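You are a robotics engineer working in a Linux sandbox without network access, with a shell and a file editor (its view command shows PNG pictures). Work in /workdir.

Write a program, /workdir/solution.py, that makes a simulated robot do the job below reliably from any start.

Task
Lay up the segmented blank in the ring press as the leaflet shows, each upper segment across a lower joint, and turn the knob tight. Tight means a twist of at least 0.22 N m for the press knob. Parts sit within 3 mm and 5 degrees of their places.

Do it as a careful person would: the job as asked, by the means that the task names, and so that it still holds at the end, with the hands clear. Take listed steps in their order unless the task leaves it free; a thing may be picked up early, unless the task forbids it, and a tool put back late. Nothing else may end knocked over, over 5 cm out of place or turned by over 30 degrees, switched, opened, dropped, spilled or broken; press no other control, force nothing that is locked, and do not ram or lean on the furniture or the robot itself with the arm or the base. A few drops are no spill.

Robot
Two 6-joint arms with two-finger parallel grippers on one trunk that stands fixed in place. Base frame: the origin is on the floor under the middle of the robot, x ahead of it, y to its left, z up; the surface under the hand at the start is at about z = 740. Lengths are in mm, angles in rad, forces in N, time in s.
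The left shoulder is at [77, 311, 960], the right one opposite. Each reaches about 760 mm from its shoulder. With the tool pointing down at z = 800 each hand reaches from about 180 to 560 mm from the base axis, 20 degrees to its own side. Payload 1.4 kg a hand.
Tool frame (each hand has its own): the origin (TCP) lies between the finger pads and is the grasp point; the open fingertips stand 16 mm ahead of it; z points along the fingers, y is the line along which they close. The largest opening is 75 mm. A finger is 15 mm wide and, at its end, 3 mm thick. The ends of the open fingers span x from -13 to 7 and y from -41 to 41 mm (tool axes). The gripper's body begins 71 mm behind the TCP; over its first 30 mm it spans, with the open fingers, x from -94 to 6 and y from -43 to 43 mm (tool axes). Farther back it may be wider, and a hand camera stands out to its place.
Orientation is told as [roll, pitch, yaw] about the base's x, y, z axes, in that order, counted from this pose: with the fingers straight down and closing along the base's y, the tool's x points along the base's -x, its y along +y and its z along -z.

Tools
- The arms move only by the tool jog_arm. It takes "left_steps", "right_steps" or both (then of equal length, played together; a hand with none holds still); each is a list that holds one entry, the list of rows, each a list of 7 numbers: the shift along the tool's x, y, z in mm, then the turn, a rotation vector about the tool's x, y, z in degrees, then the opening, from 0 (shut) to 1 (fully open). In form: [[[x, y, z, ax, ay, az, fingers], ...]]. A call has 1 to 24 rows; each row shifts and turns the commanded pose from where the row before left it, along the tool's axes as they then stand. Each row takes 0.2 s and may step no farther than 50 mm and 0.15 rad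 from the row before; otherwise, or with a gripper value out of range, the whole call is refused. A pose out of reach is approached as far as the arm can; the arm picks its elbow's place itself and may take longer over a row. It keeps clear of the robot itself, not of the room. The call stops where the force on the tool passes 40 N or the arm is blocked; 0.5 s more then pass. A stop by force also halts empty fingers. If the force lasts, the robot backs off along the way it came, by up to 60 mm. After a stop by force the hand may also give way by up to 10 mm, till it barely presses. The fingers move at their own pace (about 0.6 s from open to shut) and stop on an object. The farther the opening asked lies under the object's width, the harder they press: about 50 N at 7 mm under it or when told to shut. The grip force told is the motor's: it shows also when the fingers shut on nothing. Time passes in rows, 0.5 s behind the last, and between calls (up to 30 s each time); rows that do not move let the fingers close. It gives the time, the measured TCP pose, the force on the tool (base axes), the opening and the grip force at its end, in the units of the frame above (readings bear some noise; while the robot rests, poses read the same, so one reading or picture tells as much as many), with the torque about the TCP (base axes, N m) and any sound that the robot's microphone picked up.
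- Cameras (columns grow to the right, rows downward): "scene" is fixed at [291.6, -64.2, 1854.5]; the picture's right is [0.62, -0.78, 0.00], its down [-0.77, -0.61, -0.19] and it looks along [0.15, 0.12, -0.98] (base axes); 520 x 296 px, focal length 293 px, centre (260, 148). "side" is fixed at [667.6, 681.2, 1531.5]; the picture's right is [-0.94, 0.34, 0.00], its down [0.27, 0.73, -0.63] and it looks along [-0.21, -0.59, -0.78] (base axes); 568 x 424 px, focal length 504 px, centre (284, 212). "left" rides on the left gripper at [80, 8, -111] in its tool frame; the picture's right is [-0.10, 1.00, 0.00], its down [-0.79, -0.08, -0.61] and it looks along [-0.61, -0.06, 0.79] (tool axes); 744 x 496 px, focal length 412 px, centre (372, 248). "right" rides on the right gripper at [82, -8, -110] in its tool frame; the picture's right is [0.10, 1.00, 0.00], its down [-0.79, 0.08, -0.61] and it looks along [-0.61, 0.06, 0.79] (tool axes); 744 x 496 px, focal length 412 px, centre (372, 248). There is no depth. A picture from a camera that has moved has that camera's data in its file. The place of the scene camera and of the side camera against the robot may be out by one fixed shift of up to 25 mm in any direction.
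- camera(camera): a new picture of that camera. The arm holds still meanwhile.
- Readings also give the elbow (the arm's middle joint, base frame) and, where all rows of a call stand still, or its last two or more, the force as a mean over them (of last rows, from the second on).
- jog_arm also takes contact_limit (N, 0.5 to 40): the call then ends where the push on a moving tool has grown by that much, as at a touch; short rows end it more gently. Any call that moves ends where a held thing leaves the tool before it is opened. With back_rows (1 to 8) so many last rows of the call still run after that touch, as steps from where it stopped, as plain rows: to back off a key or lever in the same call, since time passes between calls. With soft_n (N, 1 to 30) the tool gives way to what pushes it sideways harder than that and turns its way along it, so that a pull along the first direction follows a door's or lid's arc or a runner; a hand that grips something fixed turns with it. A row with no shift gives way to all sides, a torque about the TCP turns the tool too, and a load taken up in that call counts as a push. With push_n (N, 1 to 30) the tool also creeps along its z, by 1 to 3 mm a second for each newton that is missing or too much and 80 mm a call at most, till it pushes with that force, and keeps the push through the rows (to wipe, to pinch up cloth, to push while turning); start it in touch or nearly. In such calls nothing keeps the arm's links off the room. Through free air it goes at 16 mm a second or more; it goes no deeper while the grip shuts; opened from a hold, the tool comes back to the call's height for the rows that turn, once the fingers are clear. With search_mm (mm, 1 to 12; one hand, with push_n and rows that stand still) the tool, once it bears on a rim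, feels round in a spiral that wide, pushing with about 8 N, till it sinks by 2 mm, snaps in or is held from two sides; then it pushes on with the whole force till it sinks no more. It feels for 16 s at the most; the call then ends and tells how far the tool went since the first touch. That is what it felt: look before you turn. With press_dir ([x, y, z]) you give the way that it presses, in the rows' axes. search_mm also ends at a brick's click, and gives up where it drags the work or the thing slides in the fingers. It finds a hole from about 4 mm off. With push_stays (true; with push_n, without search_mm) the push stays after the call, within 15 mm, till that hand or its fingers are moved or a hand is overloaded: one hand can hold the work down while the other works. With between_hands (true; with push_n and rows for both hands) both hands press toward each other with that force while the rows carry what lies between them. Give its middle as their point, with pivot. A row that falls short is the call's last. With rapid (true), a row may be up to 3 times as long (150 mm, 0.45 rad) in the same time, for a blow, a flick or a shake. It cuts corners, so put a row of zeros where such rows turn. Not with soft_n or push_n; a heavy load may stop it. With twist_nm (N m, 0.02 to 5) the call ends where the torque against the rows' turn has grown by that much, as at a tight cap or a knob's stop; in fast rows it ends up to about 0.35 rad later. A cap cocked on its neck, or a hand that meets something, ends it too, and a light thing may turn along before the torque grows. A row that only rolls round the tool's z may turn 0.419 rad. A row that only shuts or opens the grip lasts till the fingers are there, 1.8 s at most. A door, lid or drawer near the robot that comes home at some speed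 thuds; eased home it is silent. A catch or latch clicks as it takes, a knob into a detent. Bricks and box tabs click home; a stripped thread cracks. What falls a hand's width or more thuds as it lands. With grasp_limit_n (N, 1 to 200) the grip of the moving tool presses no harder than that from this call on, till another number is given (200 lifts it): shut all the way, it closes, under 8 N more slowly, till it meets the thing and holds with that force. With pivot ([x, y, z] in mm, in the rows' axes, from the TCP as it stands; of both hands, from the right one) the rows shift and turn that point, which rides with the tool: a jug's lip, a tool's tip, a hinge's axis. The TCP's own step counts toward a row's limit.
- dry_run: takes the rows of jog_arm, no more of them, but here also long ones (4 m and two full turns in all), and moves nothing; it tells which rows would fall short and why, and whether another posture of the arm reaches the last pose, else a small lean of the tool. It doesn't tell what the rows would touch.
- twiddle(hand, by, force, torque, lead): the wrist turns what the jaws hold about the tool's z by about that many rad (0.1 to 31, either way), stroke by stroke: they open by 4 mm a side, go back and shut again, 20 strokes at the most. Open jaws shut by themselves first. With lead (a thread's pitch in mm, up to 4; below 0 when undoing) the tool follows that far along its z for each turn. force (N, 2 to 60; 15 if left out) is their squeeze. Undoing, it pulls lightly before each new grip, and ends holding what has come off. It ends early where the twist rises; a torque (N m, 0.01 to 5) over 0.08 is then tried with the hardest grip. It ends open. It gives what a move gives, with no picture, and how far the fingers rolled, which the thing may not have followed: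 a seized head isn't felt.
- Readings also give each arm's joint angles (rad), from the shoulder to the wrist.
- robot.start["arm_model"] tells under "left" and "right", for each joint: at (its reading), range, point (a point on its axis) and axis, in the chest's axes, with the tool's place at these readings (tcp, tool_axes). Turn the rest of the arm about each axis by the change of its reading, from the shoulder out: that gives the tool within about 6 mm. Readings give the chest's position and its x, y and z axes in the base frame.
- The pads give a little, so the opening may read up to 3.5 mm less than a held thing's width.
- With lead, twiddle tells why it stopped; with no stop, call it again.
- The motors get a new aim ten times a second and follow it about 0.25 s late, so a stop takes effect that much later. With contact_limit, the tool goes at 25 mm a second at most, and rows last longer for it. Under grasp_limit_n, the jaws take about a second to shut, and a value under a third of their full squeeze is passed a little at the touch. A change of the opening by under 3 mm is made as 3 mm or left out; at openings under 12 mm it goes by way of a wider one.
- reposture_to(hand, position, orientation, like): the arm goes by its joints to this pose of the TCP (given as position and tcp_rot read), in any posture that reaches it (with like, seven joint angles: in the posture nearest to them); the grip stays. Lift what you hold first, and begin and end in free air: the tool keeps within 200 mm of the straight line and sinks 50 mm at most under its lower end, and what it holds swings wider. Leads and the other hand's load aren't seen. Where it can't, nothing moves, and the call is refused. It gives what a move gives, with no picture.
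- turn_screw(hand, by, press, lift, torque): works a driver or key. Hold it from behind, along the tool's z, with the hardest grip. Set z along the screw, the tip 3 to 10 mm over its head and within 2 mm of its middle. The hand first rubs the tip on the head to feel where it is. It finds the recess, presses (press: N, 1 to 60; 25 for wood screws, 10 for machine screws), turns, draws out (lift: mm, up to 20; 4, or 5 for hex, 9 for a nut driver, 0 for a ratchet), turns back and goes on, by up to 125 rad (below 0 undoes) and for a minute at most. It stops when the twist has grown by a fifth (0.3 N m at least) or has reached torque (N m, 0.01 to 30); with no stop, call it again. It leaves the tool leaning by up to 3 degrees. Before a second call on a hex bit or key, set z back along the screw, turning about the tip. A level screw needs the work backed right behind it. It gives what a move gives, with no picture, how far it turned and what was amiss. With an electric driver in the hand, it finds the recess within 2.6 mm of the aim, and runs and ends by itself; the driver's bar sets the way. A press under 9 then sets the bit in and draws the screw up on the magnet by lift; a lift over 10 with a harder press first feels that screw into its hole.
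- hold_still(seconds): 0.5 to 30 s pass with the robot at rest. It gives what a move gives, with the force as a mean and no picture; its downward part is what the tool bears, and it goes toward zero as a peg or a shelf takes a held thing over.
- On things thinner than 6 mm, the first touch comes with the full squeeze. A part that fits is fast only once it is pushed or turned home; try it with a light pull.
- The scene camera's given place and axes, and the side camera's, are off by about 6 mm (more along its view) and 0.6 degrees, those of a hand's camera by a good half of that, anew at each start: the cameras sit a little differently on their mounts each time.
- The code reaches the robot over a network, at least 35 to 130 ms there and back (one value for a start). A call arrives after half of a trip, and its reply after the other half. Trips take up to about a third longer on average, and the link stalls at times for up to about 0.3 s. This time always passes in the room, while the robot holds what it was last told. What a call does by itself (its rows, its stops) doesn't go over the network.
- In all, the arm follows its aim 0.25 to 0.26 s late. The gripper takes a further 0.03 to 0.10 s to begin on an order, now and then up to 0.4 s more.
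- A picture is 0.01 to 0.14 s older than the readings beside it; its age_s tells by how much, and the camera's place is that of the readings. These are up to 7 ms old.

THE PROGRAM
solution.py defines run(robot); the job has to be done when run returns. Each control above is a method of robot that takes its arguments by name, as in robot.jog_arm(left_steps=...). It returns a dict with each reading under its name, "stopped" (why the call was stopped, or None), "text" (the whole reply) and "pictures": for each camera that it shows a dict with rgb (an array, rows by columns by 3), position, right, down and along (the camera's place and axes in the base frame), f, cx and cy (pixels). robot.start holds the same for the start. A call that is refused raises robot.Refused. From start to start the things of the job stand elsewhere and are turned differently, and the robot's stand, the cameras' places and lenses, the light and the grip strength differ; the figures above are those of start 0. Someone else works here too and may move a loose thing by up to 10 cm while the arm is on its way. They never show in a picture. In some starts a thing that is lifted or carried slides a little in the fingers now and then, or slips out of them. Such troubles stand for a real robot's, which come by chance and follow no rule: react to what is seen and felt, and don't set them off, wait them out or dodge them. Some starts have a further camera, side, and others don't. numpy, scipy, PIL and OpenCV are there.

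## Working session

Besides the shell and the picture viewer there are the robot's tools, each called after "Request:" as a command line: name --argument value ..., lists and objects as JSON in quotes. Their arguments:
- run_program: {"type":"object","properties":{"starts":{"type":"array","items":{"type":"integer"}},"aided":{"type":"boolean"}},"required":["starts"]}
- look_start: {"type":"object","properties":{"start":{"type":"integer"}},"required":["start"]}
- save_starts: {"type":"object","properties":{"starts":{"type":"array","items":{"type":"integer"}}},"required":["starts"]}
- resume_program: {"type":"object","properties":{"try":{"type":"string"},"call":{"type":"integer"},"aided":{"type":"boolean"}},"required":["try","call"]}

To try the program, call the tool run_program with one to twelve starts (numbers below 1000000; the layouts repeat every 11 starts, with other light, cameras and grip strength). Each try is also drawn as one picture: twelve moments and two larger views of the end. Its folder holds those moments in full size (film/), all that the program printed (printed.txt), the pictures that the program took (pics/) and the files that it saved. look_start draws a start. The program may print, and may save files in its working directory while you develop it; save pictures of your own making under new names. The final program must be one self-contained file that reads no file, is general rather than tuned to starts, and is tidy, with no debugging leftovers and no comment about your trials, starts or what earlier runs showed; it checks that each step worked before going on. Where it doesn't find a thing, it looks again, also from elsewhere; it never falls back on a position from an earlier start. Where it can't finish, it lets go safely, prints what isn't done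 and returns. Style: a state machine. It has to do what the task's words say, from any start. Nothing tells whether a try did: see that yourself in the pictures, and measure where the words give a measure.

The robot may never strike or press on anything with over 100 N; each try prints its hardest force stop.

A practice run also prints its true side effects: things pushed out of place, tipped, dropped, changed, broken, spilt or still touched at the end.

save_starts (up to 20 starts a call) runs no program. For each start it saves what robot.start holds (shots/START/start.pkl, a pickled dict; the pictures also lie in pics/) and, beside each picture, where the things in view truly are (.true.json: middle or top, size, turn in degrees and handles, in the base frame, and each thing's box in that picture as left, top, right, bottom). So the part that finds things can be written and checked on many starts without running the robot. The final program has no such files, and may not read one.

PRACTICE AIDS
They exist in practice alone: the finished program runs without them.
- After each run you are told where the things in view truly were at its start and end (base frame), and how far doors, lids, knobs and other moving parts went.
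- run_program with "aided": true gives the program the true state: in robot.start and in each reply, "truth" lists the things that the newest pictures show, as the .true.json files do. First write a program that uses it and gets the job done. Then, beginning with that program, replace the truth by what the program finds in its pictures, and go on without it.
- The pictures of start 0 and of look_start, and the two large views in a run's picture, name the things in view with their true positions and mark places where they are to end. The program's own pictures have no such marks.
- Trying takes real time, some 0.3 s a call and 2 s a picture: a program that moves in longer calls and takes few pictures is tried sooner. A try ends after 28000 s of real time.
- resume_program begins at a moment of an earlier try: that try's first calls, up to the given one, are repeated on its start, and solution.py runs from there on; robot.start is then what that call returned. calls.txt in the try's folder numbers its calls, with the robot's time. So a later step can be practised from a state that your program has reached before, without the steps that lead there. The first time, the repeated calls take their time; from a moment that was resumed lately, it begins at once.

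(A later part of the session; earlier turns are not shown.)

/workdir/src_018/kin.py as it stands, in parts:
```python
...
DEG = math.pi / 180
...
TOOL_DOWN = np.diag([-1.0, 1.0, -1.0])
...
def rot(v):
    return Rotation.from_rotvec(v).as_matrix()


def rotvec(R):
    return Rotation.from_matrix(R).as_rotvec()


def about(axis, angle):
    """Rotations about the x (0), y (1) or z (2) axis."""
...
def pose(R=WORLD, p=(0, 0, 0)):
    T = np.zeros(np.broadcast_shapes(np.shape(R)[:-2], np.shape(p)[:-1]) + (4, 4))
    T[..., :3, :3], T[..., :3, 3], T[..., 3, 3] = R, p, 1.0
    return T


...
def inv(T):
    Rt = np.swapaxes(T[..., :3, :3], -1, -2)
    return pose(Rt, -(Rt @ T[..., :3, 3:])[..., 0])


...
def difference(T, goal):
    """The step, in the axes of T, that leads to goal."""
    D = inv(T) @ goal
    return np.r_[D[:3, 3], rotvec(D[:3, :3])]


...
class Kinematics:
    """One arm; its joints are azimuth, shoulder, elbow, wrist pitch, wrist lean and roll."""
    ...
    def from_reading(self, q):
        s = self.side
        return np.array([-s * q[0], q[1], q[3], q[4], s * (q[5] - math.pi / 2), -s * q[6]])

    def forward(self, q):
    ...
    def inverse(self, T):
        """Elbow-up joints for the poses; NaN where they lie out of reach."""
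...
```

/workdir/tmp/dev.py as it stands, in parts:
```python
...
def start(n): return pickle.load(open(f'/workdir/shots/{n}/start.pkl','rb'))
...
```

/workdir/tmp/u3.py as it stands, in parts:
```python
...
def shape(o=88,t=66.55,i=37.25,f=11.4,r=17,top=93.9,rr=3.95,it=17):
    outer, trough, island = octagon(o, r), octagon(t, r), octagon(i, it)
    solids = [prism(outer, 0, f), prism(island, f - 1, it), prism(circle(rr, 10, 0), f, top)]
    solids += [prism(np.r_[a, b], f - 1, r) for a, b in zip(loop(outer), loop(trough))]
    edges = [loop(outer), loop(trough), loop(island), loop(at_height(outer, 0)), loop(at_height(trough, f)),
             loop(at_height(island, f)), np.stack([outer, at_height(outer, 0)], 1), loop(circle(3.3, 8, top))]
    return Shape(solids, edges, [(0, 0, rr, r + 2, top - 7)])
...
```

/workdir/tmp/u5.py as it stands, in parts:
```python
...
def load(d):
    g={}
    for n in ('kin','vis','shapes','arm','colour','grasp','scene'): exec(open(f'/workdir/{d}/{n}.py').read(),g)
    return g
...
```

Request:
run_program --starts '[1,2,3,4]'

```text
start 1: the program ran to its end; ended at 174 s after 144 calls; force stops 0; side effects: none; picture: runs/019_start1/film.png
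truly, at the start (base frame, mm): ring press middle [570.0, -40.0, 796.0], turned -89.0 degrees; walnut segment middle [455.0, 92.0, 760.0], turned -78.0 degrees; walnut segment middle [346.0, -60.0, 751.0], turned 62.0 degrees; walnut segment middle [345.0, 334.0, 751.0], turned 164.0 degrees; walnut segment middle [446.0, 357.0, 760.0], turned -75.0 degrees; walnut segment middle [363.0, -195.0, 751.0], turned 63.0 degrees; walnut segment middle [427.0, 14.0, 760.0], turned -18.0 degrees; walnut segment middle [466.0, -446.0, 759.0], turned -134.0 degrees; walnut segment middle [441.0, -307.0, 760.0], turned 132.0 degrees; maple segment middle [700.0, 68.0, 760.0], turned 175.0 degrees; maple segment middle [586.0, 164.0, 760.0], turned -131.0 degrees; maple segment middle [541.0, 320.0, 760.0], turned 79.0 degrees; maple segment middle [703.0, 237.0, 760.0], turned -80.0 degrees; padauk segment middle [702.0, -13.0, 760.0], turned -71.0 degrees; padauk segment middle [574.0, -185.0, 760.0], turned -1.0 degrees; padauk segment middle [530.0, -280.0, 760.0], turned -89.0 degrees
truly, at the end (base frame, mm): ring press middle [570.0, -40.0, 796.0], turned -89.0 degrees; walnut segment middle [455.0, 92.0, 760.0], turned -78.0 degrees; walnut segment middle [346.0, -60.0, 751.0], turned 62.0 degrees; walnut segment middle [345.0, 334.0, 751.0], turned 164.0 degrees; walnut segment middle [446.0, 357.0, 760.0], turned -75.0 degrees; walnut segment middle [363.0, -195.0, 751.0], turned 63.0 degrees; walnut segment middle [427.0, 14.0, 760.0], turned -18.0 degrees; walnut segment middle [466.0, -446.0, 759.0], turned -134.0 degrees; walnut segment middle [441.0, -307.0, 760.0], turned 132.0 degrees; maple segment middle [700.0, 68.0, 760.0], turned 175.0 degrees;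 maple segment middle [586.0, 164.0, 760.0], turned -131.0 degrees; maple segment middle [541.0, 320.0, 760.0], turned 79.0 degrees; maple segment middle [703.0, 237.0, 760.0], turned -80.0 degrees; padauk segment middle [702.0, -13.0, 760.0], turned -71.0 degrees; padauk segment middle [574.0, -185.0, 760.0], turned -1.0 degrees; padauk segment middle [530.0, -280.0, 760.0], turned -89.0 degrees

start 2: the program ran to its end; ended at 186 s after 143 calls; force stops 0; side effects: none; picture: runs/019_start2/film.png
truly, at the start (base frame, mm): ring press middle [573.0, 146.0, 796.0], turned -90.0 degrees; walnut segment middle [366.0, 194.0, 751.0], turned 132.0 degrees; walnut segment middle [439.0, 91.0, 760.0], turned -58.0 degrees; walnut segment middle [418.0, 531.0, 760.0], turned -115.0 degrees; walnut segment middle [321.0, 398.0, 751.0], turned 90.0 degrees; walnut segment middle [495.0, 20.0, 760.0], turned -157.0 degrees; walnut segment middle [308.0, 68.0, 751.0], turned 148.0 degrees; walnut segment middle [461.0, -153.0, 760.0], turned 56.0 degrees; walnut segment middle [445.0, -301.0, 751.0], turned 171.0 degrees; maple segment middle [703.0, 241.0, 760.0], turned 140.0 degrees; maple segment middle [615.0, 291.0, 760.0], turned -116.0 degrees; maple segment middle [589.0, 551.0, 759.0], turned 93.0 degrees; maple segment middle [533.0, 323.0, 760.0], turned 82.0 degrees; padauk segment middle [707.0, 53.0, 760.0], turned -1.0 degrees; padauk segment middle [593.0, -27.0, 760.0], turned 141.0 degrees; padauk segment middle [528.0, -94.0, 760.0], turned -90.0 degrees
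truly, at the end (base frame, mm): ring press middle [573.0, 146.0, 796.0], turned -90.0 degrees; walnut segment middle [366.0, 194.0, 751.0], turned 132.0 degrees; walnut segment middle [439.0, 91.0, 760.0], turned -58.0 degrees; walnut segment middle [418.0, 531.0, 760.0], turned -115.0 degrees; walnut segment middle [321.0, 398.0, 751.0], turned 90.0 degrees; walnut segment middle [495.0, 20.0, 760.0], turned -157.0 degrees; walnut segment middle [308.0, 68.0, 751.0], turned 148.0 degrees; walnut segment middle [461.0, -153.0, 760.0], turned 56.0 degrees; walnut segment middle [445.0, -301.0, 751.0], turned 171.0 degrees; maple segment middle [703.0, 241.0, 760.0], turned 140.0 degrees; maple segment middle [615.0, 291.0, 760.0], turned -116.0 degrees; maple segment middle [589.0, 551.0, 759.0], turned 93.0 degrees; maple segment middle [533.0, 323.0, 760.0], turned 82.0 degrees; padauk segment middle [707.0, 53.0, 760.0], turned -1.0 degrees; padauk segment middle [593.0, -27.0, 760.0], turned 141.0 degrees; padauk segment middle [528.0, -94.0, 760.0], turned -90.0 degrees

start 3: the program ran to its end; ended at 179 s after 144 calls; force stops 1, the hardest at 40 N; side effects: none; picture: runs/019_start3/film.png
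truly, at the start (base frame, mm): ring press middle [570.0, 150.0, 796.0], turned -90.0 degrees; walnut segment middle [395.0, 295.0, 755.0], turned 126.0 degrees; walnut segment middle [433.0, 218.0, 760.0], turned -33.0 degrees; walnut segment middle [307.0, 490.0, 751.0], turned 171.0 degrees; walnut segment middle [366.0, 379.0, 751.0], turned 154.0 degrees; walnut segment middle [433.0, 56.0, 760.0], turned -41.0 degrees; walnut segment middle [358.0, 38.0, 751.0], turned -94.0 degrees; walnut segment middle [463.0, -176.0, 760.0], turned -80.0 degrees; walnut segment middle [444.0, -257.0, 758.0], turned -65.0 degrees; maple segment middle [664.0, 275.0, 760.0], turned 159.0 degrees; maple segment middle [566.0, 319.0, 760.0], turned 162.0 degrees; maple segment middle [614.0, 520.0, 760.0], turned 108.0 degrees; maple segment middle [614.0, 398.0, 760.0], turned -74.0 degrees; padauk segment middle [711.0, 153.0, 760.0], turned 89.0 degrees; padauk segment middle [707.0, 50.0, 760.0], turned -175.0 degrees; padauk segment middle [535.0, -168.0, 760.0], turned 68.0 degrees
truly, at the end (base frame, mm): ring press middle [570.0, 150.0, 796.0], turned -90.0 degrees; walnut segment middle [395.0, 295.0, 755.0], turned 126.0 degrees; walnut segment middle [433.0, 218.0, 760.0], turned -33.0 degrees; walnut segment middle [307.0, 490.0, 751.0], turned 171.0 degrees; walnut segment middle [366.0, 379.0, 751.0], turned 154.0 degrees; walnut segment middle [433.0, 56.0, 760.0], turned -41.0 degrees; walnut segment middle [358.0, 38.0, 751.0], turned -94.0 degrees; walnut segment middle [463.0, -176.0, 760.0], turned -80.0 degrees; walnut segment middle [444.0, -257.0, 758.0], turned -65.0 degrees; maple segment middle [664.0, 275.0, 760.0], turned 159.0 degrees;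 maple segment middle [566.0, 319.0, 760.0], turned 162.0 degrees; maple segment middle [614.0, 520.0, 760.0], turned 108.0 degrees; maple segment middle [614.0, 398.0, 760.0], turned -74.0 degrees; padauk segment middle [711.0, 153.0, 760.0], turned 89.0 degrees; padauk segment middle [707.0, 50.0, 760.0], turned -175.0 degrees; padauk segment middle [535.0, -168.0, 760.0], turned 68.0 degrees

start 4: the program ran to its end; ended at 173 s after 143 calls; force stops 0; side effects: none; picture: runs/019_start4/film.png
truly, at the start (base frame, mm): ring press middle [567.0, 110.0, 796.0], turned -90.0 degrees; walnut segment middle [453.0, 208.0, 760.0], turned -90.0 degrees; walnut segment middle [418.0, 133.0, 760.0], turned -96.0 degrees; walnut segment middle [455.0, 474.0, 760.0], turned -168.0 degrees; walnut segment middle [403.0, 371.0, 756.0], turned 92.0 degrees; walnut segment middle [418.0, 30.0, 760.0], turned 177.0 degrees; walnut segment middle [289.0, 78.0, 751.0], turned 56.0 degrees; walnut segment middle [487.0, -138.0, 760.0], turned -85.0 degrees; walnut segment middle [496.0, -285.0, 760.0], turned -171.0 degrees; maple segment middle [699.0, 129.0, 760.0], turned 73.0 degrees; maple segment middle [579.0, 284.0, 760.0], turned -141.0 degrees; maple segment middle [555.0, 367.0, 760.0], turned 148.0 degrees; maple segment middle [565.0, 436.0, 760.0], turned 124.0 degrees; padauk segment middle [661.0, -46.0, 760.0], turned -90.0 degrees; padauk segment middle [703.0, -9.0, 760.0], turned -91.0 degrees; padauk segment middle [532.0, -31.0, 760.0], turned -156.0 degrees
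truly, at the end (base frame, mm): ring press middle [567.0, 110.0, 796.0], turned -90.0 degrees; walnut segment middle [453.0, 208.0, 760.0], turned -90.0 degrees; walnut segment middle [418.0, 133.0, 760.0], turned -96.0 degrees; walnut segment middle [455.0, 474.0, 760.0], turned -168.0 degrees; walnut segment middle [403.0, 371.0, 756.0], turned 92.0 degrees; walnut segment middle [418.0, 30.0, 760.0], turned 177.0 degrees; walnut segment middle [289.0, 78.0, 751.0], turned 56.0 degrees; walnut segment middle [487.0, -138.0, 760.0], turned -85.0 degrees; walnut segment middle [496.0, -285.0, 760.0], turned -171.0 degrees; maple segment middle [699.0, 129.0, 760.0], turned 73.0 degrees; maple segment middle [579.0, 284.0, 760.0], turned -141.0 degrees; maple segment middle [555.0, 367.0, 760.0], turned 148.0 degrees; maple segment middle [565.0, 436.0, 760.0], turned 124.0 degrees; padauk segment middle [661.0, -46.0, 760.0], turned -90.0 degrees; padauk segment middle [703.0, -9.0, 760.0], turned -91.0 degrees; padauk segment middle [532.0, -31.0, 760.0], turned -156.0 degrees
```

```bash
cd /workdir; for n in 1 2; do grep -v "^tap time: [0-9.]*$\|^far. time: [0-9.]*$" runs/019_start$n/texts.txt | cut -c1-700; echo; done; grep -i stop runs/019_start3/texts.txt | cut -c1-500; cat > tmp/v5.py <<'E'
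import pickle,numpy as np
np.set_printoptions(precision=2,suppress=True,linewidth=200);DEG=np.pi/180
for n in (1,2):
    for d in pickle.load(open(f'/workdir/runs/019_start{n}/taps.pkl','rb')):
        if d['tag'].startswith('far'): print(n,d['tag'],*[((b-a)/DEG)[1:4] for a,b in zip(d['q0'],d['q1'])],(d['q1'][0]/DEG)[1:4])
E
python3 tmp/v5.py
```

```text
goto time: 2.4 | left joints allow a turn about the tool's z of: [2.094, -2.094] | right joints allow a turn about the tool's z of: [2.094, -2.094]
rest time: 3.2 | left joints allow a turn about the tool's z of: [2.094, -2.094] | right joints allow a turn about the tool's z of: [2.094, -2.094]
goto time: 6.6 | left joints allow a turn about the tool's z of: [1.047, -0.175] | right joints allow a turn about the tool's z of: [0.175, -1.047]
rest time: 7.3 | left joints allow a turn about the tool's z of: [1.222, -0.175] | right joints allow a turn about the tool's z of: [0.175, -1.222]
far0 time: 8.4 | left joints allow a turn about the tool's z of: [1.047, -0.349] | right joints allow a turn about the tool's z of: [0.175, -1.047]
far0 time: 9.6 | left joints allow a turn about the tool's z of: [1.047, -0.175] | right joints allow a turn about the tool's z of: [0.175, -1.047]
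far0 time: 10.9 | left joints allow a turn about the tool's z of: [1.047, -0.175] | right joints allow a turn about the tool's z of: [0.175, -1.047]
far0 time: 11.8 | left joints allow a turn about the tool's z of: [1.047, -0.175] | right joints allow a turn about the tool's z of: [0.175, -1.047]
dry0 every row is in reach
dry1 left hand would fall short: row 1 (row 1: the arm can't take that pose from this posture; short by 23.0 mm and 0.0 rad; no clear posture reaches the last pose from here; it does with the tool turned by [0.157, -0.157, 0.14] rad about the base axes)
stretch time: 14.1 | left joints allow a turn about the tool's z of: [1.047, 0.0] | right joints allow a turn about the tool's z of: [0.0, -1.047]
goto time: 15.7 | left joints allow a turn about the tool's z of: [1.047, -0.175] | right joints allow a turn about the tool's z of: [0.175, -1.047]
rest time: 16.5 | left joints allow a turn about the tool's z of: [1.047, -0.175] | right joints allow a turn about the tool's z of: [0.175, -1.047]
far1 time: 17.6 | left joints allow a turn about the tool's z of: [1.047, -0.349] | right joints allow a turn about the tool's z of: [0.175, -1.047]
far1 time: 18.8 | left joints allow a turn about the tool's z of: [1.047, -0.349] | right joints allow a turn about the tool's z of: [0.349, -1.047]
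far1 time: 19.7 | left joints allow a turn about the tool's z of: [1.047, -0.349] | right joints allow a turn about the tool's z of: [0.349, -1.047]
far1 time: 21.0 | left joints allow a turn about the tool's z of: [1.047, -0.349] | right joints allow a turn about the tool's z of: [0.524, -1.047]
resync time: 21.8 21.8 [ 0.1 -0.1  0.2 -0.1  0.  -0.1]
resync time: 22.6 22.6 [ 0.   0.1 -0.1  0.1  0.   0. ]
far2 time: 23.5 | left joints allow a turn about the tool's z of: [1.047, -0.349] | right joints allow a turn about the tool's z of: [0.524, -1.047]
far2 time: 24.5 | left joints allow a turn about the tool's z of: [1.047, -0.349] | right joints allow a turn about the tool's z of: [0.524, -1.047]
far2 time: 25.6 | left joints allow a turn about the tool's z of: [1.047, -0.349] | right joints allow a turn about the tool's z of: [0.524, -1.047]
far2 time: 26.6 | left joints allow a turn about the tool's z of: [1.047, -0.524] | right joints allow a turn about the tool's z of: [0.524, -1.047]
goto time: 28.4 | left joints allow a turn about the tool's z of: [0.873, -0.873] | right joints allow a turn about the tool's z of: [0.873, -0.873]
rest time: 29.1 | left joints allow a turn about the tool's z of: [0.873, -0.873] | right joints allow a turn about the tool's z of: [0.698, -0.873]
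tap time: 30.1 | left joints allow a turn about the tool's z of: [0.873, -0.873] | right joints allow a turn about the tool's z of: [0.873, -0.873]
tap time: 31.1 | left joints allow a turn about the tool's z of: [0.873, -1.047] | right joints allow a turn about the tool's z of: [1.745, -0.873]
tap time: 32.1 | left joints allow a turn about the tool's z of: [0.873, -0.873] | right joints allow a turn about the tool's z of: [3.142, -0.873]
tap time: 33.6 | left joints allow a turn about the tool's z of: [0.873, -0.698] | right joints allow a turn about the tool's z of: [3.142, -0.873]
tap time: 34.8 | left joints allow a turn about the tool's z of: [0.873, -0.698] | right joints allow a turn about the tool's z of: [3.142, -0.873]
tap time: 35.8 | left joints allow a turn about the tool's z of: [0.873, -0.698] | right joints allow a turn about the tool's z of: [3.142, -0.873]
tap time: 36.8 | left joints allow a turn about the tool's z of: [0.873, -0.698] | right joints allow a turn about the tool's z of: [3.142, -0.873]
tap time: 38.4 | left joints allow a turn about the tool's z of: [0.873, -0.698] | right joints allow a turn about the tool's z of: [3.142, -0.873]
tap time: 39.3 | left joints allow a turn about the tool's z of: [0.873, -0.698] | right joints allow a turn about the tool's z of: [3.142, -0.873]
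tap time: 40.3 | left joints allow a turn about the tool's z of: [0.873, -0.698] | right joints allow a turn about the tool's z of: [3.142, -0.873]
tap time: 41.3 | left joints allow a turn about the tool's z of: [0.873, -0.698] | right joints allow a turn about the tool's z of: [3.142, -0.873]
tap time: 43.0 | left joints allow a turn about the tool's z of: [0.873, -0.698] | right joints allow a turn about the tool's z of: [3.142, -0.873]
tap time: 43.9 | left joints allow a turn about the tool's z of: [0.873, -0.698] | right joints allow a turn about the tool's z of: [3.142, -0.873]
tap time: 44.9 | left joints allow a turn about the tool's z of: [0.873, -0.698] | right joints allow a turn about the tool's z of: [3.142, -0.873]
tap time: 45.9 | left joints allow a turn about the tool's z of: [0.873, -0.698] | right joints allow a turn about the tool's z of: [3.142, -1.047]
tap time: 47.5 | left joints allow a turn about the tool's z of: [0.873, -0.698] | right joints allow a turn about the tool's z of: [3.142, -0.873]
tap time: 48.5 | left joints allow a turn about the tool's z of: [0.873, -0.698] | right joints allow a turn about the tool's z of: [3.142, -0.873]
tap time: 49.6 | left joints allow a turn about the tool's z of: [0.873, -1.047] | right joints allow a turn about the tool's z of: [3.142, -0.873]
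tap time: 50.6 | left joints allow a turn about the tool's z of: [0.873, -3.142] | right joints allow a turn about the tool's z of: [3.142, -0.873]
tap time: 52.2 | left joints allow a turn about the tool's z of: [0.873, -3.142] | right joints allow a turn about the tool's z of: [3.142, -0.873]
tap time: 53.2 | left joints allow a turn about the tool's z of: [0.873, -3.142] | right joints allow a turn about the tool's z of: [3.142, -0.873]
tap time: 54.2 | left joints allow a turn about the tool's z of: [0.873, -3.142] | right joints allow a turn about the tool's z of: [3.142, -0.873]
tap time: 55.2 | left joints allow a turn about the tool's z of: [0.873, -3.142] | right joints allow a turn about the tool's z of: [3.142, -0.873]
tap time: 56.9 | left joints allow a turn about the tool's z of: [0.873, -0.873] | right joints allow a turn about the tool's z of: [3.142, -0.873]
tap time: 58.0 | left joints allow a turn about the tool's z of: [1.047, -0.873] | right joints allow a turn about the tool's z of: [3.142, -0.873]
tap time: 59.0 | left joints allow a turn about the tool's z of: [0.873, -0.873] | right joints allow a turn about the tool's z of: [3.142, -0.873]
tap time: 60.0 | left joints allow a turn about the tool's z of: [0.873, -1.047] | right joints allow a turn about the tool's z of: [3.142, -0.873]
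tap time: 61.5 | left joints allow a turn about the tool's z of: [0.873, -1.047] | right joints allow a turn about the tool's z of: [3.142, -0.873]
tap time: 62.5 | left joints allow a turn about the tool's z of: [0.873, -0.873] | right joints allow a turn about the tool's z of: [3.142, -0.873]
tap time: 63.5 | left joints allow a turn about the tool's z of: [0.873, -0.873] | right joints allow a turn about the tool's z of: [3.142, -0.873]
tap time: 64.5 | left joints allow a turn about the tool's z of: [0.873, -0.873] | right joints allow a turn about the tool's z of: [3.142, -0.873]
tap time: 66.1 | left joints allow a turn about the tool's z of: [0.873, -1.047] | right joints allow a turn about the tool's z of: [3.142, -0.873]
tap time: 67.0 | left joints allow a turn about the tool's z of: [0.873, -0.698] | right joints allow a turn about the tool's z of: [3.142, -0.873]
tap time: 68.0 | left joints allow a turn about the tool's z of: [0.873, -0.873] | right joints allow a turn about the tool's z of: [3.142, -0.873]
tap time: 69.2 | left joints allow a turn about the tool's z of: [0.873, -0.698] | right joints allow a turn about the tool's z of: [3.142, -0.873]
tap time: 70.8 | left joints allow a turn about the tool's z of: [0.873, -0.698] | right joints allow a turn about the tool's z of: [3.142, -0.873]
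goto time: 75.5 | left joints allow a turn about the tool's z of: [2.269, -1.745] | right joints allow a turn about the tool's z of: [1.745, -2.269]
goto time: 77.5 | left joints allow a turn about the tool's z of: [2.793, -1.222] | right joints allow a turn about the tool's z of: [1.222, -2.793]
rest time: 78.3 | left joints allow a turn about the tool's z of: [2.793, -1.396] | right joints allow a turn about the tool's z of: [1.396, -2.793]
tap time: 79.3 | left joints allow a turn about the tool's z of: [2.793, -1.396] | right joints allow a turn about the tool's z of: [1.222, -2.793]
tap time: 80.3 | left joints allow a turn about the tool's z of: [2.793, -1.396] | right joints allow a turn about the tool's z of: [1.222, -2.793]
tap time: 81.2 | left joints allow a turn about the tool's z of: [2.793, -1.396] | right joints allow a turn about the tool's z of: [1.222, -2.793]
tap time: 82.8 | left joints allow a turn about the tool's z of: [2.793, -1.222] | right joints allow a turn about the tool's z of: [1.396, -2.793]
tap time: 83.8 | left joints allow a turn about the tool's z of: [2.793, -1.396] | right joints allow a turn about the tool's z of: [1.396, -2.793]
tap time: 84.8 | left joints allow a turn about the tool's z of: [2.793, -1.396] | right joints allow a turn about the tool's z of: [1.396, -2.793]
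tap time: 86.0 | left joints allow a turn about the tool's z of: [2.793, -1.396] | right joints allow a turn about the tool's z of: [1.396, -2.793]
tap time: 87.6 | left joints allow a turn about the tool's z of: [2.793, -1.222] | right joints allow a turn about the tool's z of: [1.396, -2.793]
tap time: 88.5 | left joints allow a turn about the tool's z of: [2.793, -1.222] | right joints allow a turn about the tool's z of: [1.396, -2.793]
tap time: 89.5 | left joints allow a turn about the tool's z of: [2.793, -1.222] | right joints allow a turn about the tool's z of: [1.396, -2.793]
tap time: 90.5 | left joints allow a turn about the tool's z of: [2.793, -1.222] | right joints allow a turn about the tool's z of: [1.396, -2.793]
tap time: 92.2 | left joints allow a turn about the tool's z of: [2.793, -1.396] | right joints allow a turn about the tool's z of: [1.222, -2.793]
tap time: 93.2 | left joints allow a turn about the tool's z of: [2.793, -1.396] | right joints allow a turn about the tool's z of: [1.222, -2.793]
tap time: 94.3 | left joints allow a turn about the tool's z of: [2.793, -1.396] | right joints allow a turn about the tool's z of: [1.222, -2.793]
tap time: 95.3 | left joints allow a turn about the tool's z of: [2.793, -1.396] | right joints allow a turn about the tool's z of: [1.396, -2.793]
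tap time: 96.8 | left joints allow a turn about the tool's z of: [2.793, -1.396] | right joints allow a turn about the tool's z of: [1.396, -2.793]
tap time: 97.8 | left joints allow a turn about the tool's z of: [2.793, -1.396] | right joints allow a turn about the tool's z of: [1.396, -2.793]
tap time: 98.8 | left joints allow a turn about the tool's z of: [2.793, -1.396] | right joints allow a turn about the tool's z of: [1.396, -2.793]
tap time: 99.8 | left joints allow a turn about the tool's z of: [2.793, -1.222] | right joints allow a turn about the tool's z of: [1.396, -2.793]
tap time: 101.3 | left joints allow a turn about the tool's z of: [2.793, -1.396] | right joints allow a turn about the tool's z of: [1.222, -2.793]
tap time: 102.3 | left joints allow a turn about the tool's z of: [2.793, -1.396] | right joints allow a turn about the tool's z of: [1.222, -2.793]
tap time: 103.3 | left joints allow a turn about the tool's z of: [2.793, -1.396] | right joints allow a turn about the tool's z of: [1.222, -2.793]
tap time: 104.4 | left joints allow a turn about the tool's z of: [2.793, -1.396] | right joints allow a turn about the tool's z of: [1.222, -2.793]
tap time: 106.0 | left joints allow a turn about the tool's z of: [2.793, -1.396] | right joints allow a turn about the tool's z of: [1.396, -2.793]
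tap time: 107.0 | left joints allow a turn about the tool's z of: [2.793, -1.396] | right joints allow a turn about the tool's z of: [1.396, -2.793]
tap time: 108.0 | left joints allow a turn about the tool's z of: [2.793, -1.396] | right joints allow a turn about the tool's z of: [1.222, -2.793]
tap time: 109.0 | left joints allow a turn about the tool's z of: [2.793, -1.396] | right joints allow a turn about the tool's z of: [1.222, -2.793]
tap time: 110.5 | left joints allow a turn about the tool's z of: [2.793, -1.396] | right joints allow a turn about the tool's z of: [1.222, -2.793]
tap time: 111.5 | left joints allow a turn about the tool's z of: [2.793, -1.222] | right joints allow a turn about the tool's z of: [1.222, -2.793]
tap time: 112.5 | left joints allow a turn about the tool's z of: [2.793, -1.222] | right joints allow a turn about the tool's z of: [1.222, -2.793]
tap time: 113.5 | left joints allow a turn about the tool's z of: [2.793, -1.222] | right joints allow a turn about the tool's z of: [1.222, -2.793]
tap time: 115.1 | left joints allow a turn about the tool's z of: [2.793, -1.222] | right joints allow a turn about the tool's z of: [1.222, -2.793]
tap time: 116.1 | left joints allow a turn about the tool's z of: [2.793, -1.222] | right joints allow a turn about the tool's z of: [1.222, -2.793]
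tap time: 117.3 | left joints allow a turn about the tool's z of: [2.793, -1.222] | right joints allow a turn about the tool's z of: [1.222, -2.793]
tap time: 118.3 | left joints allow a turn about the tool's z of: [2.793, -1.222] | right joints allow a turn about the tool's z of: [1.222, -2.793]
tap time: 119.9 | left joints allow a turn about the tool's z of: [2.793, -1.222] | right joints allow a turn about the tool's z of: [1.222, -2.793]
goto time: 123.4 | left joints allow a turn about the tool's z of: [1.92, -2.269] | right joints allow a turn about the tool's z of: [2.269, -1.92]
rest time: 124.2 | left joints allow a turn about the tool's z of: [1.92, -2.269] | right joints allow a turn about the tool's z of: [2.269, -1.92]
tap time: 125.2 | left joints allow a turn about the tool's z of: [1.92, -2.269] | right joints allow a turn about the tool's z of: [2.269, -1.92]
< truncated lines 105-356 >
...96, -2.793] | stops so far: 1, the hardest at 40 N
tap time: 96.7 | left joints allow a turn about the tool's z of: [2.793, -1.222] | right joints allow a turn about the tool's z of: [1.396, -2.793] | stops so far: 1, the hardest at 40 N
tap time: 97.9 | left joints allow a turn about the tool's z of: [2.793, -1.222] | right joints allow a turn about the tool's z of: [1.396, -2.793] | stops so far: 1, the hardest at 40 N
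tap time: 98.9 | left joints allow a turn about the tool's z of: [2.793, -1.222] | right joints allow a turn about the tool's z of: [1.396, -2.793] | stops so far: 1, the hardest at 40 N
tap time: 100.5 | left joints allow a turn about the tool's z of: [2.793, -1.222] | right joints allow a turn about the tool's z of: [1.222, -2.793] | stops so far: 1, the hardest at 40 N
tap time: 101.5 | left joints allow a turn about the tool's z of: [2.793, -1.222] | right joints allow a turn about the tool's z of: [1.396, -2.793] | stops so far: 1, the hardest at 40 N
tap time: 102.6 | left joints allow a turn about the tool's z of: [2.793, -1.222] | right joints allow a turn about the tool's z of: [1.396, -2.793] | stops so far: 1, the hardest at 40 N
tap time: 103.6 | left joints allow a turn about the tool's z of: [2.793, -1.396] | right joints allow a turn about the tool's z of: [1.222, -2.793] | stops so far: 1, the hardest at 40 N
tap time: 105.2 | left joints allow a turn about the tool's z of: [2.793, -1.396] | right joints allow a turn about the tool's z of: [1.222, -2.793] | stops so far: 1, the hardest at 40 N
tap time: 106.2 | left joints allow a turn about the tool's z of: [2.793, -1.396] | right joints allow a turn about the tool's z of: [1.396, -2.793] | stops so far: 1, the hardest at 40 N
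tap time: 107.4 | left joints allow a turn about the tool's z of: [2.793, -1.396] | right joints allow a turn about the tool's z of: [1.222, -2.793] | stops so far: 1, the hardest at 40 N
tap time: 108.5 | left joints allow a turn about the tool's z of: [2.793, -1.396] | right joints allow a turn about the tool's z of: [1.222, -2.793] | stops so far: 1, the hardest at 40 N
tap time: 110.0 | left joints allow a turn about the tool's z of: [2.793, -1.222] | right joints allow a turn about the tool's z of: [1.222, -2.793] | stops so far: 1, the hardest at 40 N
tap time: 111.3 | left joints allow a turn about the tool's z of: [2.793, -1.396] | right joints allow a turn about the tool's z of: [1.396, -2.793] | stops so far: 1, the hardest at 40 N
tap time: 112.3 | left joints allow a turn about the tool's z of: [2.793, -1.396] | right joints allow a turn about the tool's z of: [1.396, -2.793] | stops so far: 1, the hardest at 40 N
tap time: 113.3 | left joints allow a turn about the tool's z of: [2.793, -1.396] | right joints allow a turn about the tool's z of: [1.396, -2.793] | stops so far: 1, the hardest at 40 N
tap time: 114.9 | left joints allow a turn about the tool's z of: [2.793, -1.396] | right joints allow a turn about the tool's z of: [1.396, -2.793] | stops so far: 1, the hardest at 40 N
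tap time: 115.9 | left joints allow a turn about the tool's z of: [2.793, -1.396] | right joints allow a turn about the tool's z of: [1.396, -2.793] | stops so far: 1, the hardest at 40 N
tap time: 116.9 | left joints allow a turn about the tool's z of: [2.793, -1.396] | right joints allow a turn about the tool's z of: [1.396, -2.793] | stops so far: 1, the hardest at 40 N
tap time: 117.9 | left joints allow a turn about the tool's z of: [2.793, -1.396] | right joints allow a turn about the tool's z of: [1.396, -2.793] | stops so far: 1, the hardest at 40 N
tap time: 119.5 | left joints allow a turn about the tool's z of: [2.793, -1.396] | right joints allow a turn about the tool's z of: [1.396, -2.793] | stops so far: 1, the hardest at 40 N
tap time: 120.5 | left joints allow a turn about the tool's z of: [2.793, -1.396] | right joints allow a turn about the tool's z of: [1.222, -2.793] | stops so far: 1, the hardest at 40 N
tap time: 121.5 | left joints allow a turn about the tool's z of: [2.793, -1.396] | right joints allow a turn about the tool's z of: [1.222, -2.793] | stops so far: 1, the hardest at 40 N
tap time: 122.5 | left joints allow a turn about the tool's z of: [2.793, -1.222] | right joints allow a turn about the tool's z of: [1.222, -2.793] | stops so far: 1, the hardest at 40 N
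tap time: 124.1 | left joints allow a turn about the tool's z of: [2.793, -1.222] | right joints allow a turn about the tool's z of: [1.222, -2.793] | stops so far: 1, the hardest at 40 N
goto time: 127.5 | left joints allow a turn about the tool's z of: [1.92, -2.269] | right joints allow a turn about the tool's z of: [2.269, -1.92] | stops so far: 1, the hardest at 40 N
rest time: 128.3 | left joints allow a turn about the tool's z of: [1.92, -2.269] | right joints allow a turn about the tool's z of: [2.269, -1.92] | stops so far: 1, the hardest at 40 N
tap time: 129.3 | left joints allow a turn about the tool's z of: [1.92, -2.269] | right joints allow a turn about the tool's z of: [2.269, -1.92] | stops so far: 1, the hardest at 40 N
tap time: 130.3 | left joints allow a turn about the tool's z of: [1.92, -2.269] | right joints allow a turn about the tool's z of: [2.269, -1.92] | stops so far: 1, the hardest at 40 N
tap time: 131.2 | left joints allow a turn about the tool's z of: [1.92, -2.269] | right joints allow a turn about the tool's z of: [2.269, -1.92] | stops so far: 1, the hardest at 40 N
tap time: 132.8 | left joints allow a turn about the tool's z of: [1.92, -2.269] | right joints allow a turn about the tool's z of: [2.269, -1.92] | stops so far: 1, the hardest at 40 N
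tap time: 133.8 | left joints allow a turn about the tool's z of: [1.92, -2.269] | right joints allow a turn about the tool's z of: [2.269, -1.92] | stops so far: 1, the hardest at 40 N
tap time: 134.8 | left joints allow a turn about the tool's z of: [1.92, -2.269] | right joints allow a turn about the tool's z of: [2.269, -1.92] | stops so far: 1, the hardest at 40 N
tap time: 135.9 | left joints allow a turn about the tool's z of: [1.92, -2.269] | right joints allow a turn about the tool's z of: [2.269, -1.92] | stops so far: 1, the hardest at 40 N
tap time: 137.5 | left joints allow a turn about the tool's z of: [1.92, -2.269] | right joints allow a turn about the tool's z of: [2.269, -1.92] | stops so far: 1, the hardest at 40 N
tap time: 138.5 | left joints allow a turn about the tool's z of: [1.92, -2.269] | right joints allow a turn about the tool's z of: [2.269, -1.92] | stops so far: 1, the hardest at 40 N
tap time: 139.5 | left joints allow a turn about the tool's z of: [1.92, -2.269] | right joints allow a turn about the tool's z of: [2.269, -1.92] | stops so far: 1, the hardest at 40 N
tap time: 140.5 | left joints allow a turn about the tool's z of: [1.92, -2.269] | right joints allow a turn about the tool's z of: [2.269, -1.92] | stops so far: 1, the hardest at 40 N
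tap time: 142.1 | left joints allow a turn about the tool's z of: [1.92, -2.269] | right joints allow a turn about the tool's z of: [2.269, -1.92] | stops so far: 1, the hardest at 40 N
tap time: 143.1 | left joints allow a turn about the tool's z of: [1.92, -2.269] | right joints allow a turn about the tool's z of: [2.269, -1.92] | stops so far: 1, the hardest at 40 N
tap time: 144.1 | left joints allow a turn about the tool's z of: [1.92, -2.269] | right joints allow a turn about the tool's z of: [2.269, -1.92] | stops so far: 1, the hardest at 40 N
tap time: 145.1 | left joints allow a turn about the tool's z of: [1.92, -2.269] | right joints allow a turn about the tool's z of: [2.269, -1.92] | stops so far: 1, the hardest at 40 N
tap time: 146.7 | left joints allow a turn about the tool's z of: [1.92, -2.269] | right joints allow a turn about the tool's z of: [2.269, -1.92] | stops so far: 1, the hardest at 40 N
tap time: 147.7 | left joints allow a turn about the tool's z of: [1.92, -2.269] | right joints allow a turn about the tool's z of: [2.269, -1.92] | stops so far: 1, the hardest at 40 N
tap time: 148.7 | left joints allow a turn about the tool's z of: [1.92, -2.269] | right joints allow a turn about the tool's z of: [2.269, -1.92] | stops so far: 1, the hardest at 40 N
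tap time: 149.9 | left joints allow a turn about the tool's z of: [1.92, -2.269] | right joints allow a turn about the tool's z of: [2.269, -1.92] | stops so far: 1, the hardest at 40 N
tap time: 151.5 | left joints allow a turn about the tool's z of: [1.92, -2.269] | right joints allow a turn about the tool's z of: [2.269, -1.92] | stops so far: 1, the hardest at 40 N
tap time: 152.5 | left joints allow a turn about the tool's z of: [1.92, -2.269] | right joints allow a turn about the tool's z of: [2.269, -1.92] | stops so far: 1, the hardest at 40 N
tap time: 153.4 | left joints allow a turn about the tool's z of: [1.92, -2.269] | right joints allow a turn about the tool's z of: [2.269, -1.92] | stops so far: 1, the hardest at 40 N
tap time: 154.5 | left joints allow a turn about the tool's z of: [1.92, -2.269] | right joints allow a turn about the tool's z of: [2.269, -1.92] | stops so far: 1, the hardest at 40 N
tap time: 156.1 | left joints allow a turn about the tool's z of: [1.92, -2.269] | right joints allow a turn about the tool's z of: [2.269, -1.92] | stops so far: 1, the hardest at 40 N
tap time: 157.1 | left joints allow a turn about the tool's z of: [1.92, -2.269] | right joints allow a turn about the tool's z of: [2.269, -1.92] | stops so far: 1, the hardest at 40 N
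tap time: 158.1 | left joints allow a turn about the tool's z of: [1.92, -2.269] | right joints allow a turn about the tool's z of: [2.269, -1.92] | stops so far: 1, the hardest at 40 N
tap time: 159.1 | left joints allow a turn about the tool's z of: [1.92, -2.269] | right joints allow a turn about the tool's z of: [2.269, -1.92] | stops so far: 1, the hardest at 40 N
tap time: 160.7 | left joints allow a turn about the tool's z of: [1.92, -2.269] | right joints allow a turn about the tool's z of: [2.269, -1.92] | stops so far: 1, the hardest at 40 N
tap time: 161.7 | left joints allow a turn about the tool's z of: [1.92, -2.269] | right joints allow a turn about the tool's z of: [2.269, -1.92] | stops so far: 1, the hardest at 40 N
tap time: 162.8 | left joints allow a turn about the tool's z of: [1.92, -2.269] | right joints allow a turn about the tool's z of: [2.269, -1.92] | stops so far: 1, the hardest at 40 N
tap time: 163.8 | left joints allow a turn about the tool's z of: [1.92, -2.269] | right joints allow a turn about the tool's z of: [2.269, -1.92] | stops so far: 1, the hardest at 40 N
tap time: 165.4 | left joints allow a turn about the tool's z of: [1.92, -2.269] | right joints allow a turn about the tool's z of: [2.269, -1.92] | stops so far: 1, the hardest at 40 N
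tap time: 166.4 | left joints allow a turn about the tool's z of: [1.92, -2.269] | right joints allow a turn about the tool's z of: [2.269, -1.92] | stops so far: 1, the hardest at 40 N
tap time: 167.4 | left joints allow a turn about the tool's z of: [1.92, -2.269] | right joints allow a turn about the tool's z of: [2.269, -1.92] | stops so far: 1, the hardest at 40 N
tap time: 168.4 | left joints allow a turn about the tool's z of: [1.92, -2.269] | right joints allow a turn about the tool's z of: [2.269, -1.92] | stops so far: 1, the hardest at 40 N
tap time: 170.0 | left joints allow a turn about the tool's z of: [1.92, -2.269] | right joints allow a turn about the tool's z of: [2.269, -1.92] | stops so far: 1, the hardest at 40 N
goto time: 173.7 | left joints allow a turn about the tool's z of: [1.047, -0.175] | right joints allow a turn about the tool's z of: [0.175, -1.047] | stops so far: 1, the hardest at 40 N
rest time: 174.5 | left joints allow a turn about the tool's z of: [1.047, -0.175] | right joints allow a turn about the tool's z of: [0.175, -1.047] | stops so far: 1, the hardest at 40 N
far3 time: 175.4 | left joints allow a turn about the tool's z of: [1.222, -0.349] | right joints allow a turn about the tool's z of: [0.175, -1.047] | stops so far: 1, the hardest at 40 N
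far3 time: 176.4 | left joints allow a turn about the tool's z of: [1.222, -0.175] | right joints allow a turn about the tool's z of: [0.175, -1.047] | stops so far: 1, the hardest at 40 N
far3 time: 177.6 | left joints allow a turn about the tool's z of: [1.222, -0.175] | right joints allow a turn about the tool's z of: [0.175, -1.047] | stops so far: 1, the hardest at 40 N
far3 time: 178.6 | left joints allow a turn about the tool's z of: [1.222, -0.175] | right joints allow a turn about the tool's z of: [0.175, -1.047] | stops so far: 1, the hardest at 40 N
1 far0 [ 0.35 -0.68  0.34] [-0.04  0.53 -0.19] [60.52 33.64 68.29]
1 far0 [ 0.84 -1.83  0.86] [-0.03  0.2   0.06] [61.36 31.81 69.14]
1 far0 [ 0.6  -0.59  0.22] [ 0.53 -0.88  0.39] [61.96 31.21 69.36]
1 far0 [-0.82  1.36 -0.63] [-0.39  1.51 -0.57] [61.13 32.57 68.73]
1 far1 [ 0.6  0.8 -0.4] [ 0.19  1.01 -0.06] [61.5  37.57 66.16]
1 far1 [-0.67  1.21 -0.63] [-1.32  2.74 -0.9 ] [60.84 38.78 65.53]
1 far1 [ 0.65 -1.1   0.62] [ 0.15  1.81 -0.44] [61.48 37.67 66.15]
1 far1 [-0.25  0.35 -0.22] [-1.28  2.61 -0.98] [61.23 38.02 65.94]
1 far2 [ 0.2   0.23 -0.22] [ 0.31  0.11 -0.13] [61.34 38.43 65.62]
1 far2 [-0.73  0.88 -0.22] [-0.21  0.12 -0.05] [60.61 39.31 65.41]
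1 far2 [ 0.12 -0.01 -0.03] [ 0.61 -0.11  0.03] [60.73 39.29 65.37]
1 far2 [-0.47  1.19 -0.48] [-0.11 -0.87  0.31] [60.25 40.48 64.89]
1 far3 [ 0.27  0.67 -0.23] [ 1.31 -0.35  0.36] [61.05 33.47 67.58]
1 far3 [-0.53  0.56 -0.29] [-0.35 -0.05 -0.48] [60.51 34.02 67.29]
1 far3 [ 0.11 -0.22 -0.01] [ 1.15  1.32 -0.3 ] [60.63 33.81 67.28]
1 far3 [-0.74  1.87 -0.71] [-0.54 -0.01 -0.26] [59.89 35.68 66.57]
2 far0 [ 0.39 -0.66  0.21] [ 0.23  0.18 -0.15] [60.41 34.83 67.25]
2 far0 [-0.1  -0.5   0.25] [-0.01 -0.49  0.25] [60.32 34.33 67.5 ]
2 far0 [ 0.49 -0.41  0.31] [ 0.44  0.19 -0.01] [60.8  33.92 67.81]
2 far0 [-0.41  0.18  0.07] [-0.12 -0.05  0.03] [60.4  34.09 67.88]
2 far1 [ 4.54 -7.78 -0.02] [ 3.8  -5.77  0.39] [68.88 18.21 66.14]
2 far1 [-0.07  0.84 -4.3 ] [ 0.32 -3.88 -0.1 ] [68.81 19.05 61.84]
2 far1 [ 1.12 -1.05 -2.59] [-0.04  0.3  -0.15] [69.93 18.   59.25]
2 far1 [ 0.08  3.75 -5.26] [-0.18  5.37 -2.53] [70.01 21.75 53.99]
2 far2 [0.06 0.   0.02] [1.72 0.73 0.06] [70.07 21.21 53.96]
2 far2 [-1.75  2.99 -1.12] [-0.55  2.7  -1.09] [68.32 24.2  52.84]
2 far2 [ 1.8  -3.51  1.44] [ 1.74 -1.53  0.88] [70.12 20.69 54.28]
2 far2 [-0.03 -3.58  1.33] [-1.38 -0.55 -0.36] [70.1  17.11 55.61]
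2 far3 [ 0.71 -0.26  0.14] [ 0.19  0.12 -0.02] [61.19 33.91 67.63]
2 far3 [-0.07  0.21 -0.03] [-0.07 -0.02  0.06] [61.12 34.13 67.6 ]
2 far3 [0.08 0.3  0.  ] [ 0.04  1.19 -0.44] [61.2  34.43 67.6 ]
2 far3 [-0.03 -0.91  0.47] [-0.49  0.37 -0.07] [61.16 33.52 68.08]
```

```bash
cd /workdir; grep -h -o "stopped in.\{0,200\}" runs/019_start3/texts.txt | head -2; grep -n "stopped in" runs/019_start3/texts.txt | cut -c1-20; cat > tmp/v5.py <<'E'
import pickle,numpy as np,sys
sys.path.insert(0,'/workdir/src');from kin import *
np.set_printoptions(precision=2,suppress=True,linewidth=200)
R=[]
for n in (1,2,4):
    D=[d for d in pickle.load(open(f'/workdir/runs/019_start{n}/taps.pkl','rb')) if d['tag']=='tap']
    for i,d in enumerate(D):
        for a in (0,1):
            A=np.array(d['aims'][a])-d['q0'][a];R.append(dict(n=n,a=a,pose=i//36,i=i,step=A[-1]/DEG,amp=A[-2]/DEG,gone=(d['q1'][a]-d['q0'][a])/DEG,q=d['q0'][a],rows=len(A)))
if __name__=='__main__':
  for p in range(3):
    r=[e for e in R if e['pose']==p];S=np.array([e['step'] for e in r]);G=np.array([e['gone'] for e in r])
    print('pose',p,'idle sd',np.array([G[S[:,j]==0,j].std() for j in range(6)]))
    m=(S[:,1:4]==0).sum(1)>=3;print(' idle123',m.sum(),G[m][:,1:4].std(0),np.corrcoef(G[m][:,1:4].T)[[0,0,1],[1,2,2]])
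    for nm,lo,hi in (('pulse',0,.8),('held',.8,9)):
        for sg in (1,-1):
            print(' ',nm,sg,' '.join('%5.2f+-%.2f'%(lambda x:(x.mean(),x.std()))(((G-S)*sg)[(S[:,j]*sg>lo)&(S[:,j]*sg<=hi),j]) for j in range(6)))
E
python3 tmp/v5.py; python3 - <<'E'
import pickle,numpy as np,sys,glob
sys.path.insert(0,'/workdir/src');from kin import *
np.set_printoptions(precision=2,suppress=True,linewidth=200);X=[]
for f in glob.glob('/workdir/shots/*/start.pkl'):
    s=pickle.load(open(f,'rb'))
    for h,sd in (('left',1),('right',-1)):
        K=Kinematics(sd);e=s[h+'_tcp_rot'];T=pose(about(2,e[2])@about(1,e[1])@about(0,e[0])@TOOL_DOWN,s[h+'_position']);p=s['pictures'][h]
        C=pose(rot(rotvec(np.c_[p['right'],p['down'],p['along']])),p['position']);d=difference(K.forward(K.from_reading(s[h+'_joint angles'])),T);M=inv(T)@C
        if sd==1: X.append(np.r_[d[:3],d[3:]/DEG,(K.inverse(T)-K.from_reading(s[h+'_joint angles']))/DEG,M[:3,3],rotvec(M[:3,:3])/DEG])
X=np.array(X);print(len(X));print(X.std(0).reshape(3,6))
E
```

```text
stopped in row 8 (right hand): the force on the tool passed its limit at 40 N (the readings are from after the stop); the commanded pose is now the measured one
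11:stretch time: 15.
pose 0 idle sd [0.06 0.06 0.35 0.16 0.05 0.06]
 idle123 18 [0.06 0.33 0.11] [-0.13  0.33 -0.66]
  pulse 1  0.22+-0.17 -0.13+-0.22  0.45+-0.61  0.08+-0.31  0.14+-0.18  0.15+-0.16
  pulse -1  0.22+-0.18 -0.13+-0.21 -0.17+-0.46  0.29+-0.35  0.13+-0.17  0.16+-0.16
  held 1  0.08+-0.11  0.04+-0.24  0.61+-0.27  0.02+-0.37 -0.31+-0.10 -0.01+-0.12
  held -1  0.14+-0.15 -0.41+-0.40  0.00+-0.52  0.23+-0.28 -0.32+-0.12 -0.10+-0.15
pose 1 idle sd [0.07 0.05 0.12 0.08 0.05 0.06]
 idle123 17 [0.03 0.06 0.06] [-0.73  0.22 -0.72]
  pulse 1  0.24+-0.17 -0.09+-0.22  0.33+-0.51  0.00+-0.21  0.16+-0.18  0.17+-0.14
  pulse -1  0.23+-0.16 -0.16+-0.18 -0.12+-0.35  0.19+-0.29  0.15+-0.18  0.17+-0.15
  held 1  0.05+-0.10  0.01+-0.22  0.30+-0.24 -0.28+-0.41 -0.31+-0.12 -0.02+-0.08
  held -1  0.13+-0.18 -0.17+-0.22 -0.26+-0.41 -0.10+-0.16 -0.30+-0.14 -0.14+-0.13
pose 2 idle sd [0.07 0.04 0.08 0.06 0.06 0.05]
 idle123 14 [0.03 0.04 0.04] [-0.65  0.3  -0.73]
  pulse 1  0.30+-0.18  0.12+-0.22  0.25+-0.32  0.08+-0.22  0.22+-0.19  0.20+-0.14
  pulse -1  0.22+-0.22  0.16+-0.19 -0.15+-0.27  0.24+-0.19  0.20+-0.17  0.13+-0.14
  held 1  0.09+-0.11  0.33+-0.27  0.43+-0.14  0.04+-0.33 -0.20+-0.13  0.01+-0.15
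  held -1 -0.04+-0.13  0.04+-0.37  0.29+-0.13  0.04+-0.09 -0.13+-0.09 -0.07+-0.18
20
[[0.26 0.2  0.2  0.03 0.08 0.07]
 [0.04 0.06 0.08 0.06 0.03 0.06]
 [0.53 0.49 0.19 0.07 0.1  0.06]]
```

```bash
cd /workdir && python3 - <<'E'
import pickle,numpy as np,sys,glob
sys.path.insert(0,'/workdir/src');from kin import *
np.set_printoptions(precision=3,suppress=True,linewidth=200)
for n in (0,2):
  D=pickle.load(open(f'runs/008_start{n}/cal.pkl','rb'));print(len(D),{k:(np.shape(v) if k!='pic' else list(v)) for k,v in D[0].items()},D[0]['q'])
  for h,sd in (('left',1),('right',-1)):
    K=Kinematics(sd);X=[]
    for d in D:
        if d['hand']!=h: continue
        p=d['pic'];C=pose(rot(rotvec(np.c_[p['right'],p['down'],p['along']])),p['position']);q=np.array(d['q']);q=K.from_reading(q) if len(q)==7 else q;F=K.forward(q);T=d['T']
        f=lambda M:np.r_[M[:3,3],rotvec(M[:3,:3])/DEG]
        X.append([f(inv(F)@T),f(inv(T)@C),f(inv(F)@C)])
    X=np.array(X);print(h,len(X));print(X.std(0))
E
grep -n "q=\|T=\|'q'\|qc" tmp/e6.py tmp/e5.py | head
```

```text
39 {'hand': (), 'tag': (), 'pic': ['position', 'right', 'down', 'along', 'f', 'cx', 'cy', 'age_s', 'rgb'], 'T': (4, 4), 'q': (6,), 'qc': (6,), 'w': (), 'F': (3,)} [ 0.005  0.034  1.632  1.334 -0.019  0.033]
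left 22
[[0.027 0.02  0.021 0.032 0.029 0.021]
 [1.313 1.305 1.413 0.551 0.667 0.455]
 [1.312 1.288 1.413 0.542 0.676 0.455]]
right 17
[[0.02  0.025 0.023 0.04  0.027 0.018]
 [1.166 1.452 1.124 0.498 0.447 0.511]
 [1.159 1.465 1.113 0.501 0.442 0.502]]
31 {'hand': (), 'tag': (), 'pic': ['position', 'right', 'down', 'along', 'f', 'cx', 'cy', 'age_s', 'rgb'], 'T': (4, 4), 'q': (6,), 'qc': (6,), 'w': (), 'F': (3,)} [ 0.295  0.084  1.562  1.34  -0.046  0.309]
left 18
[[0.019 0.015 0.02  0.03  0.021 0.024]
 [1.015 1.784 1.065 0.374 0.826 0.575]
 [1.014 1.766 1.062 0.373 0.822 0.568]]
right 13
[[0.023 0.027 0.025 0.025 0.034 0.013]
 [0.903 1.986 1.005 0.827 0.569 0.61 ]
 [0.865 1.985 1.026 0.837 0.576 0.615]]
tmp/e6.py:32:            log.append(dict(k=k, q=q, amp=amp, q1=q1, q2=q2))
tmp/e5.py:4:        qc = A.kin.inverse(A.cmd); jplay(A, [qc + (qt - qfine(A)) * 0.8])
tmp/e5.py:10:        log.append(dict(hand=A.name, tag=tag, pic=r['pictures'][A.name], T=A.T, q=qfine(A), qc=A.kin.inverse(A.cmd), w=A.width, TL=L.T, TR=R.T))
```

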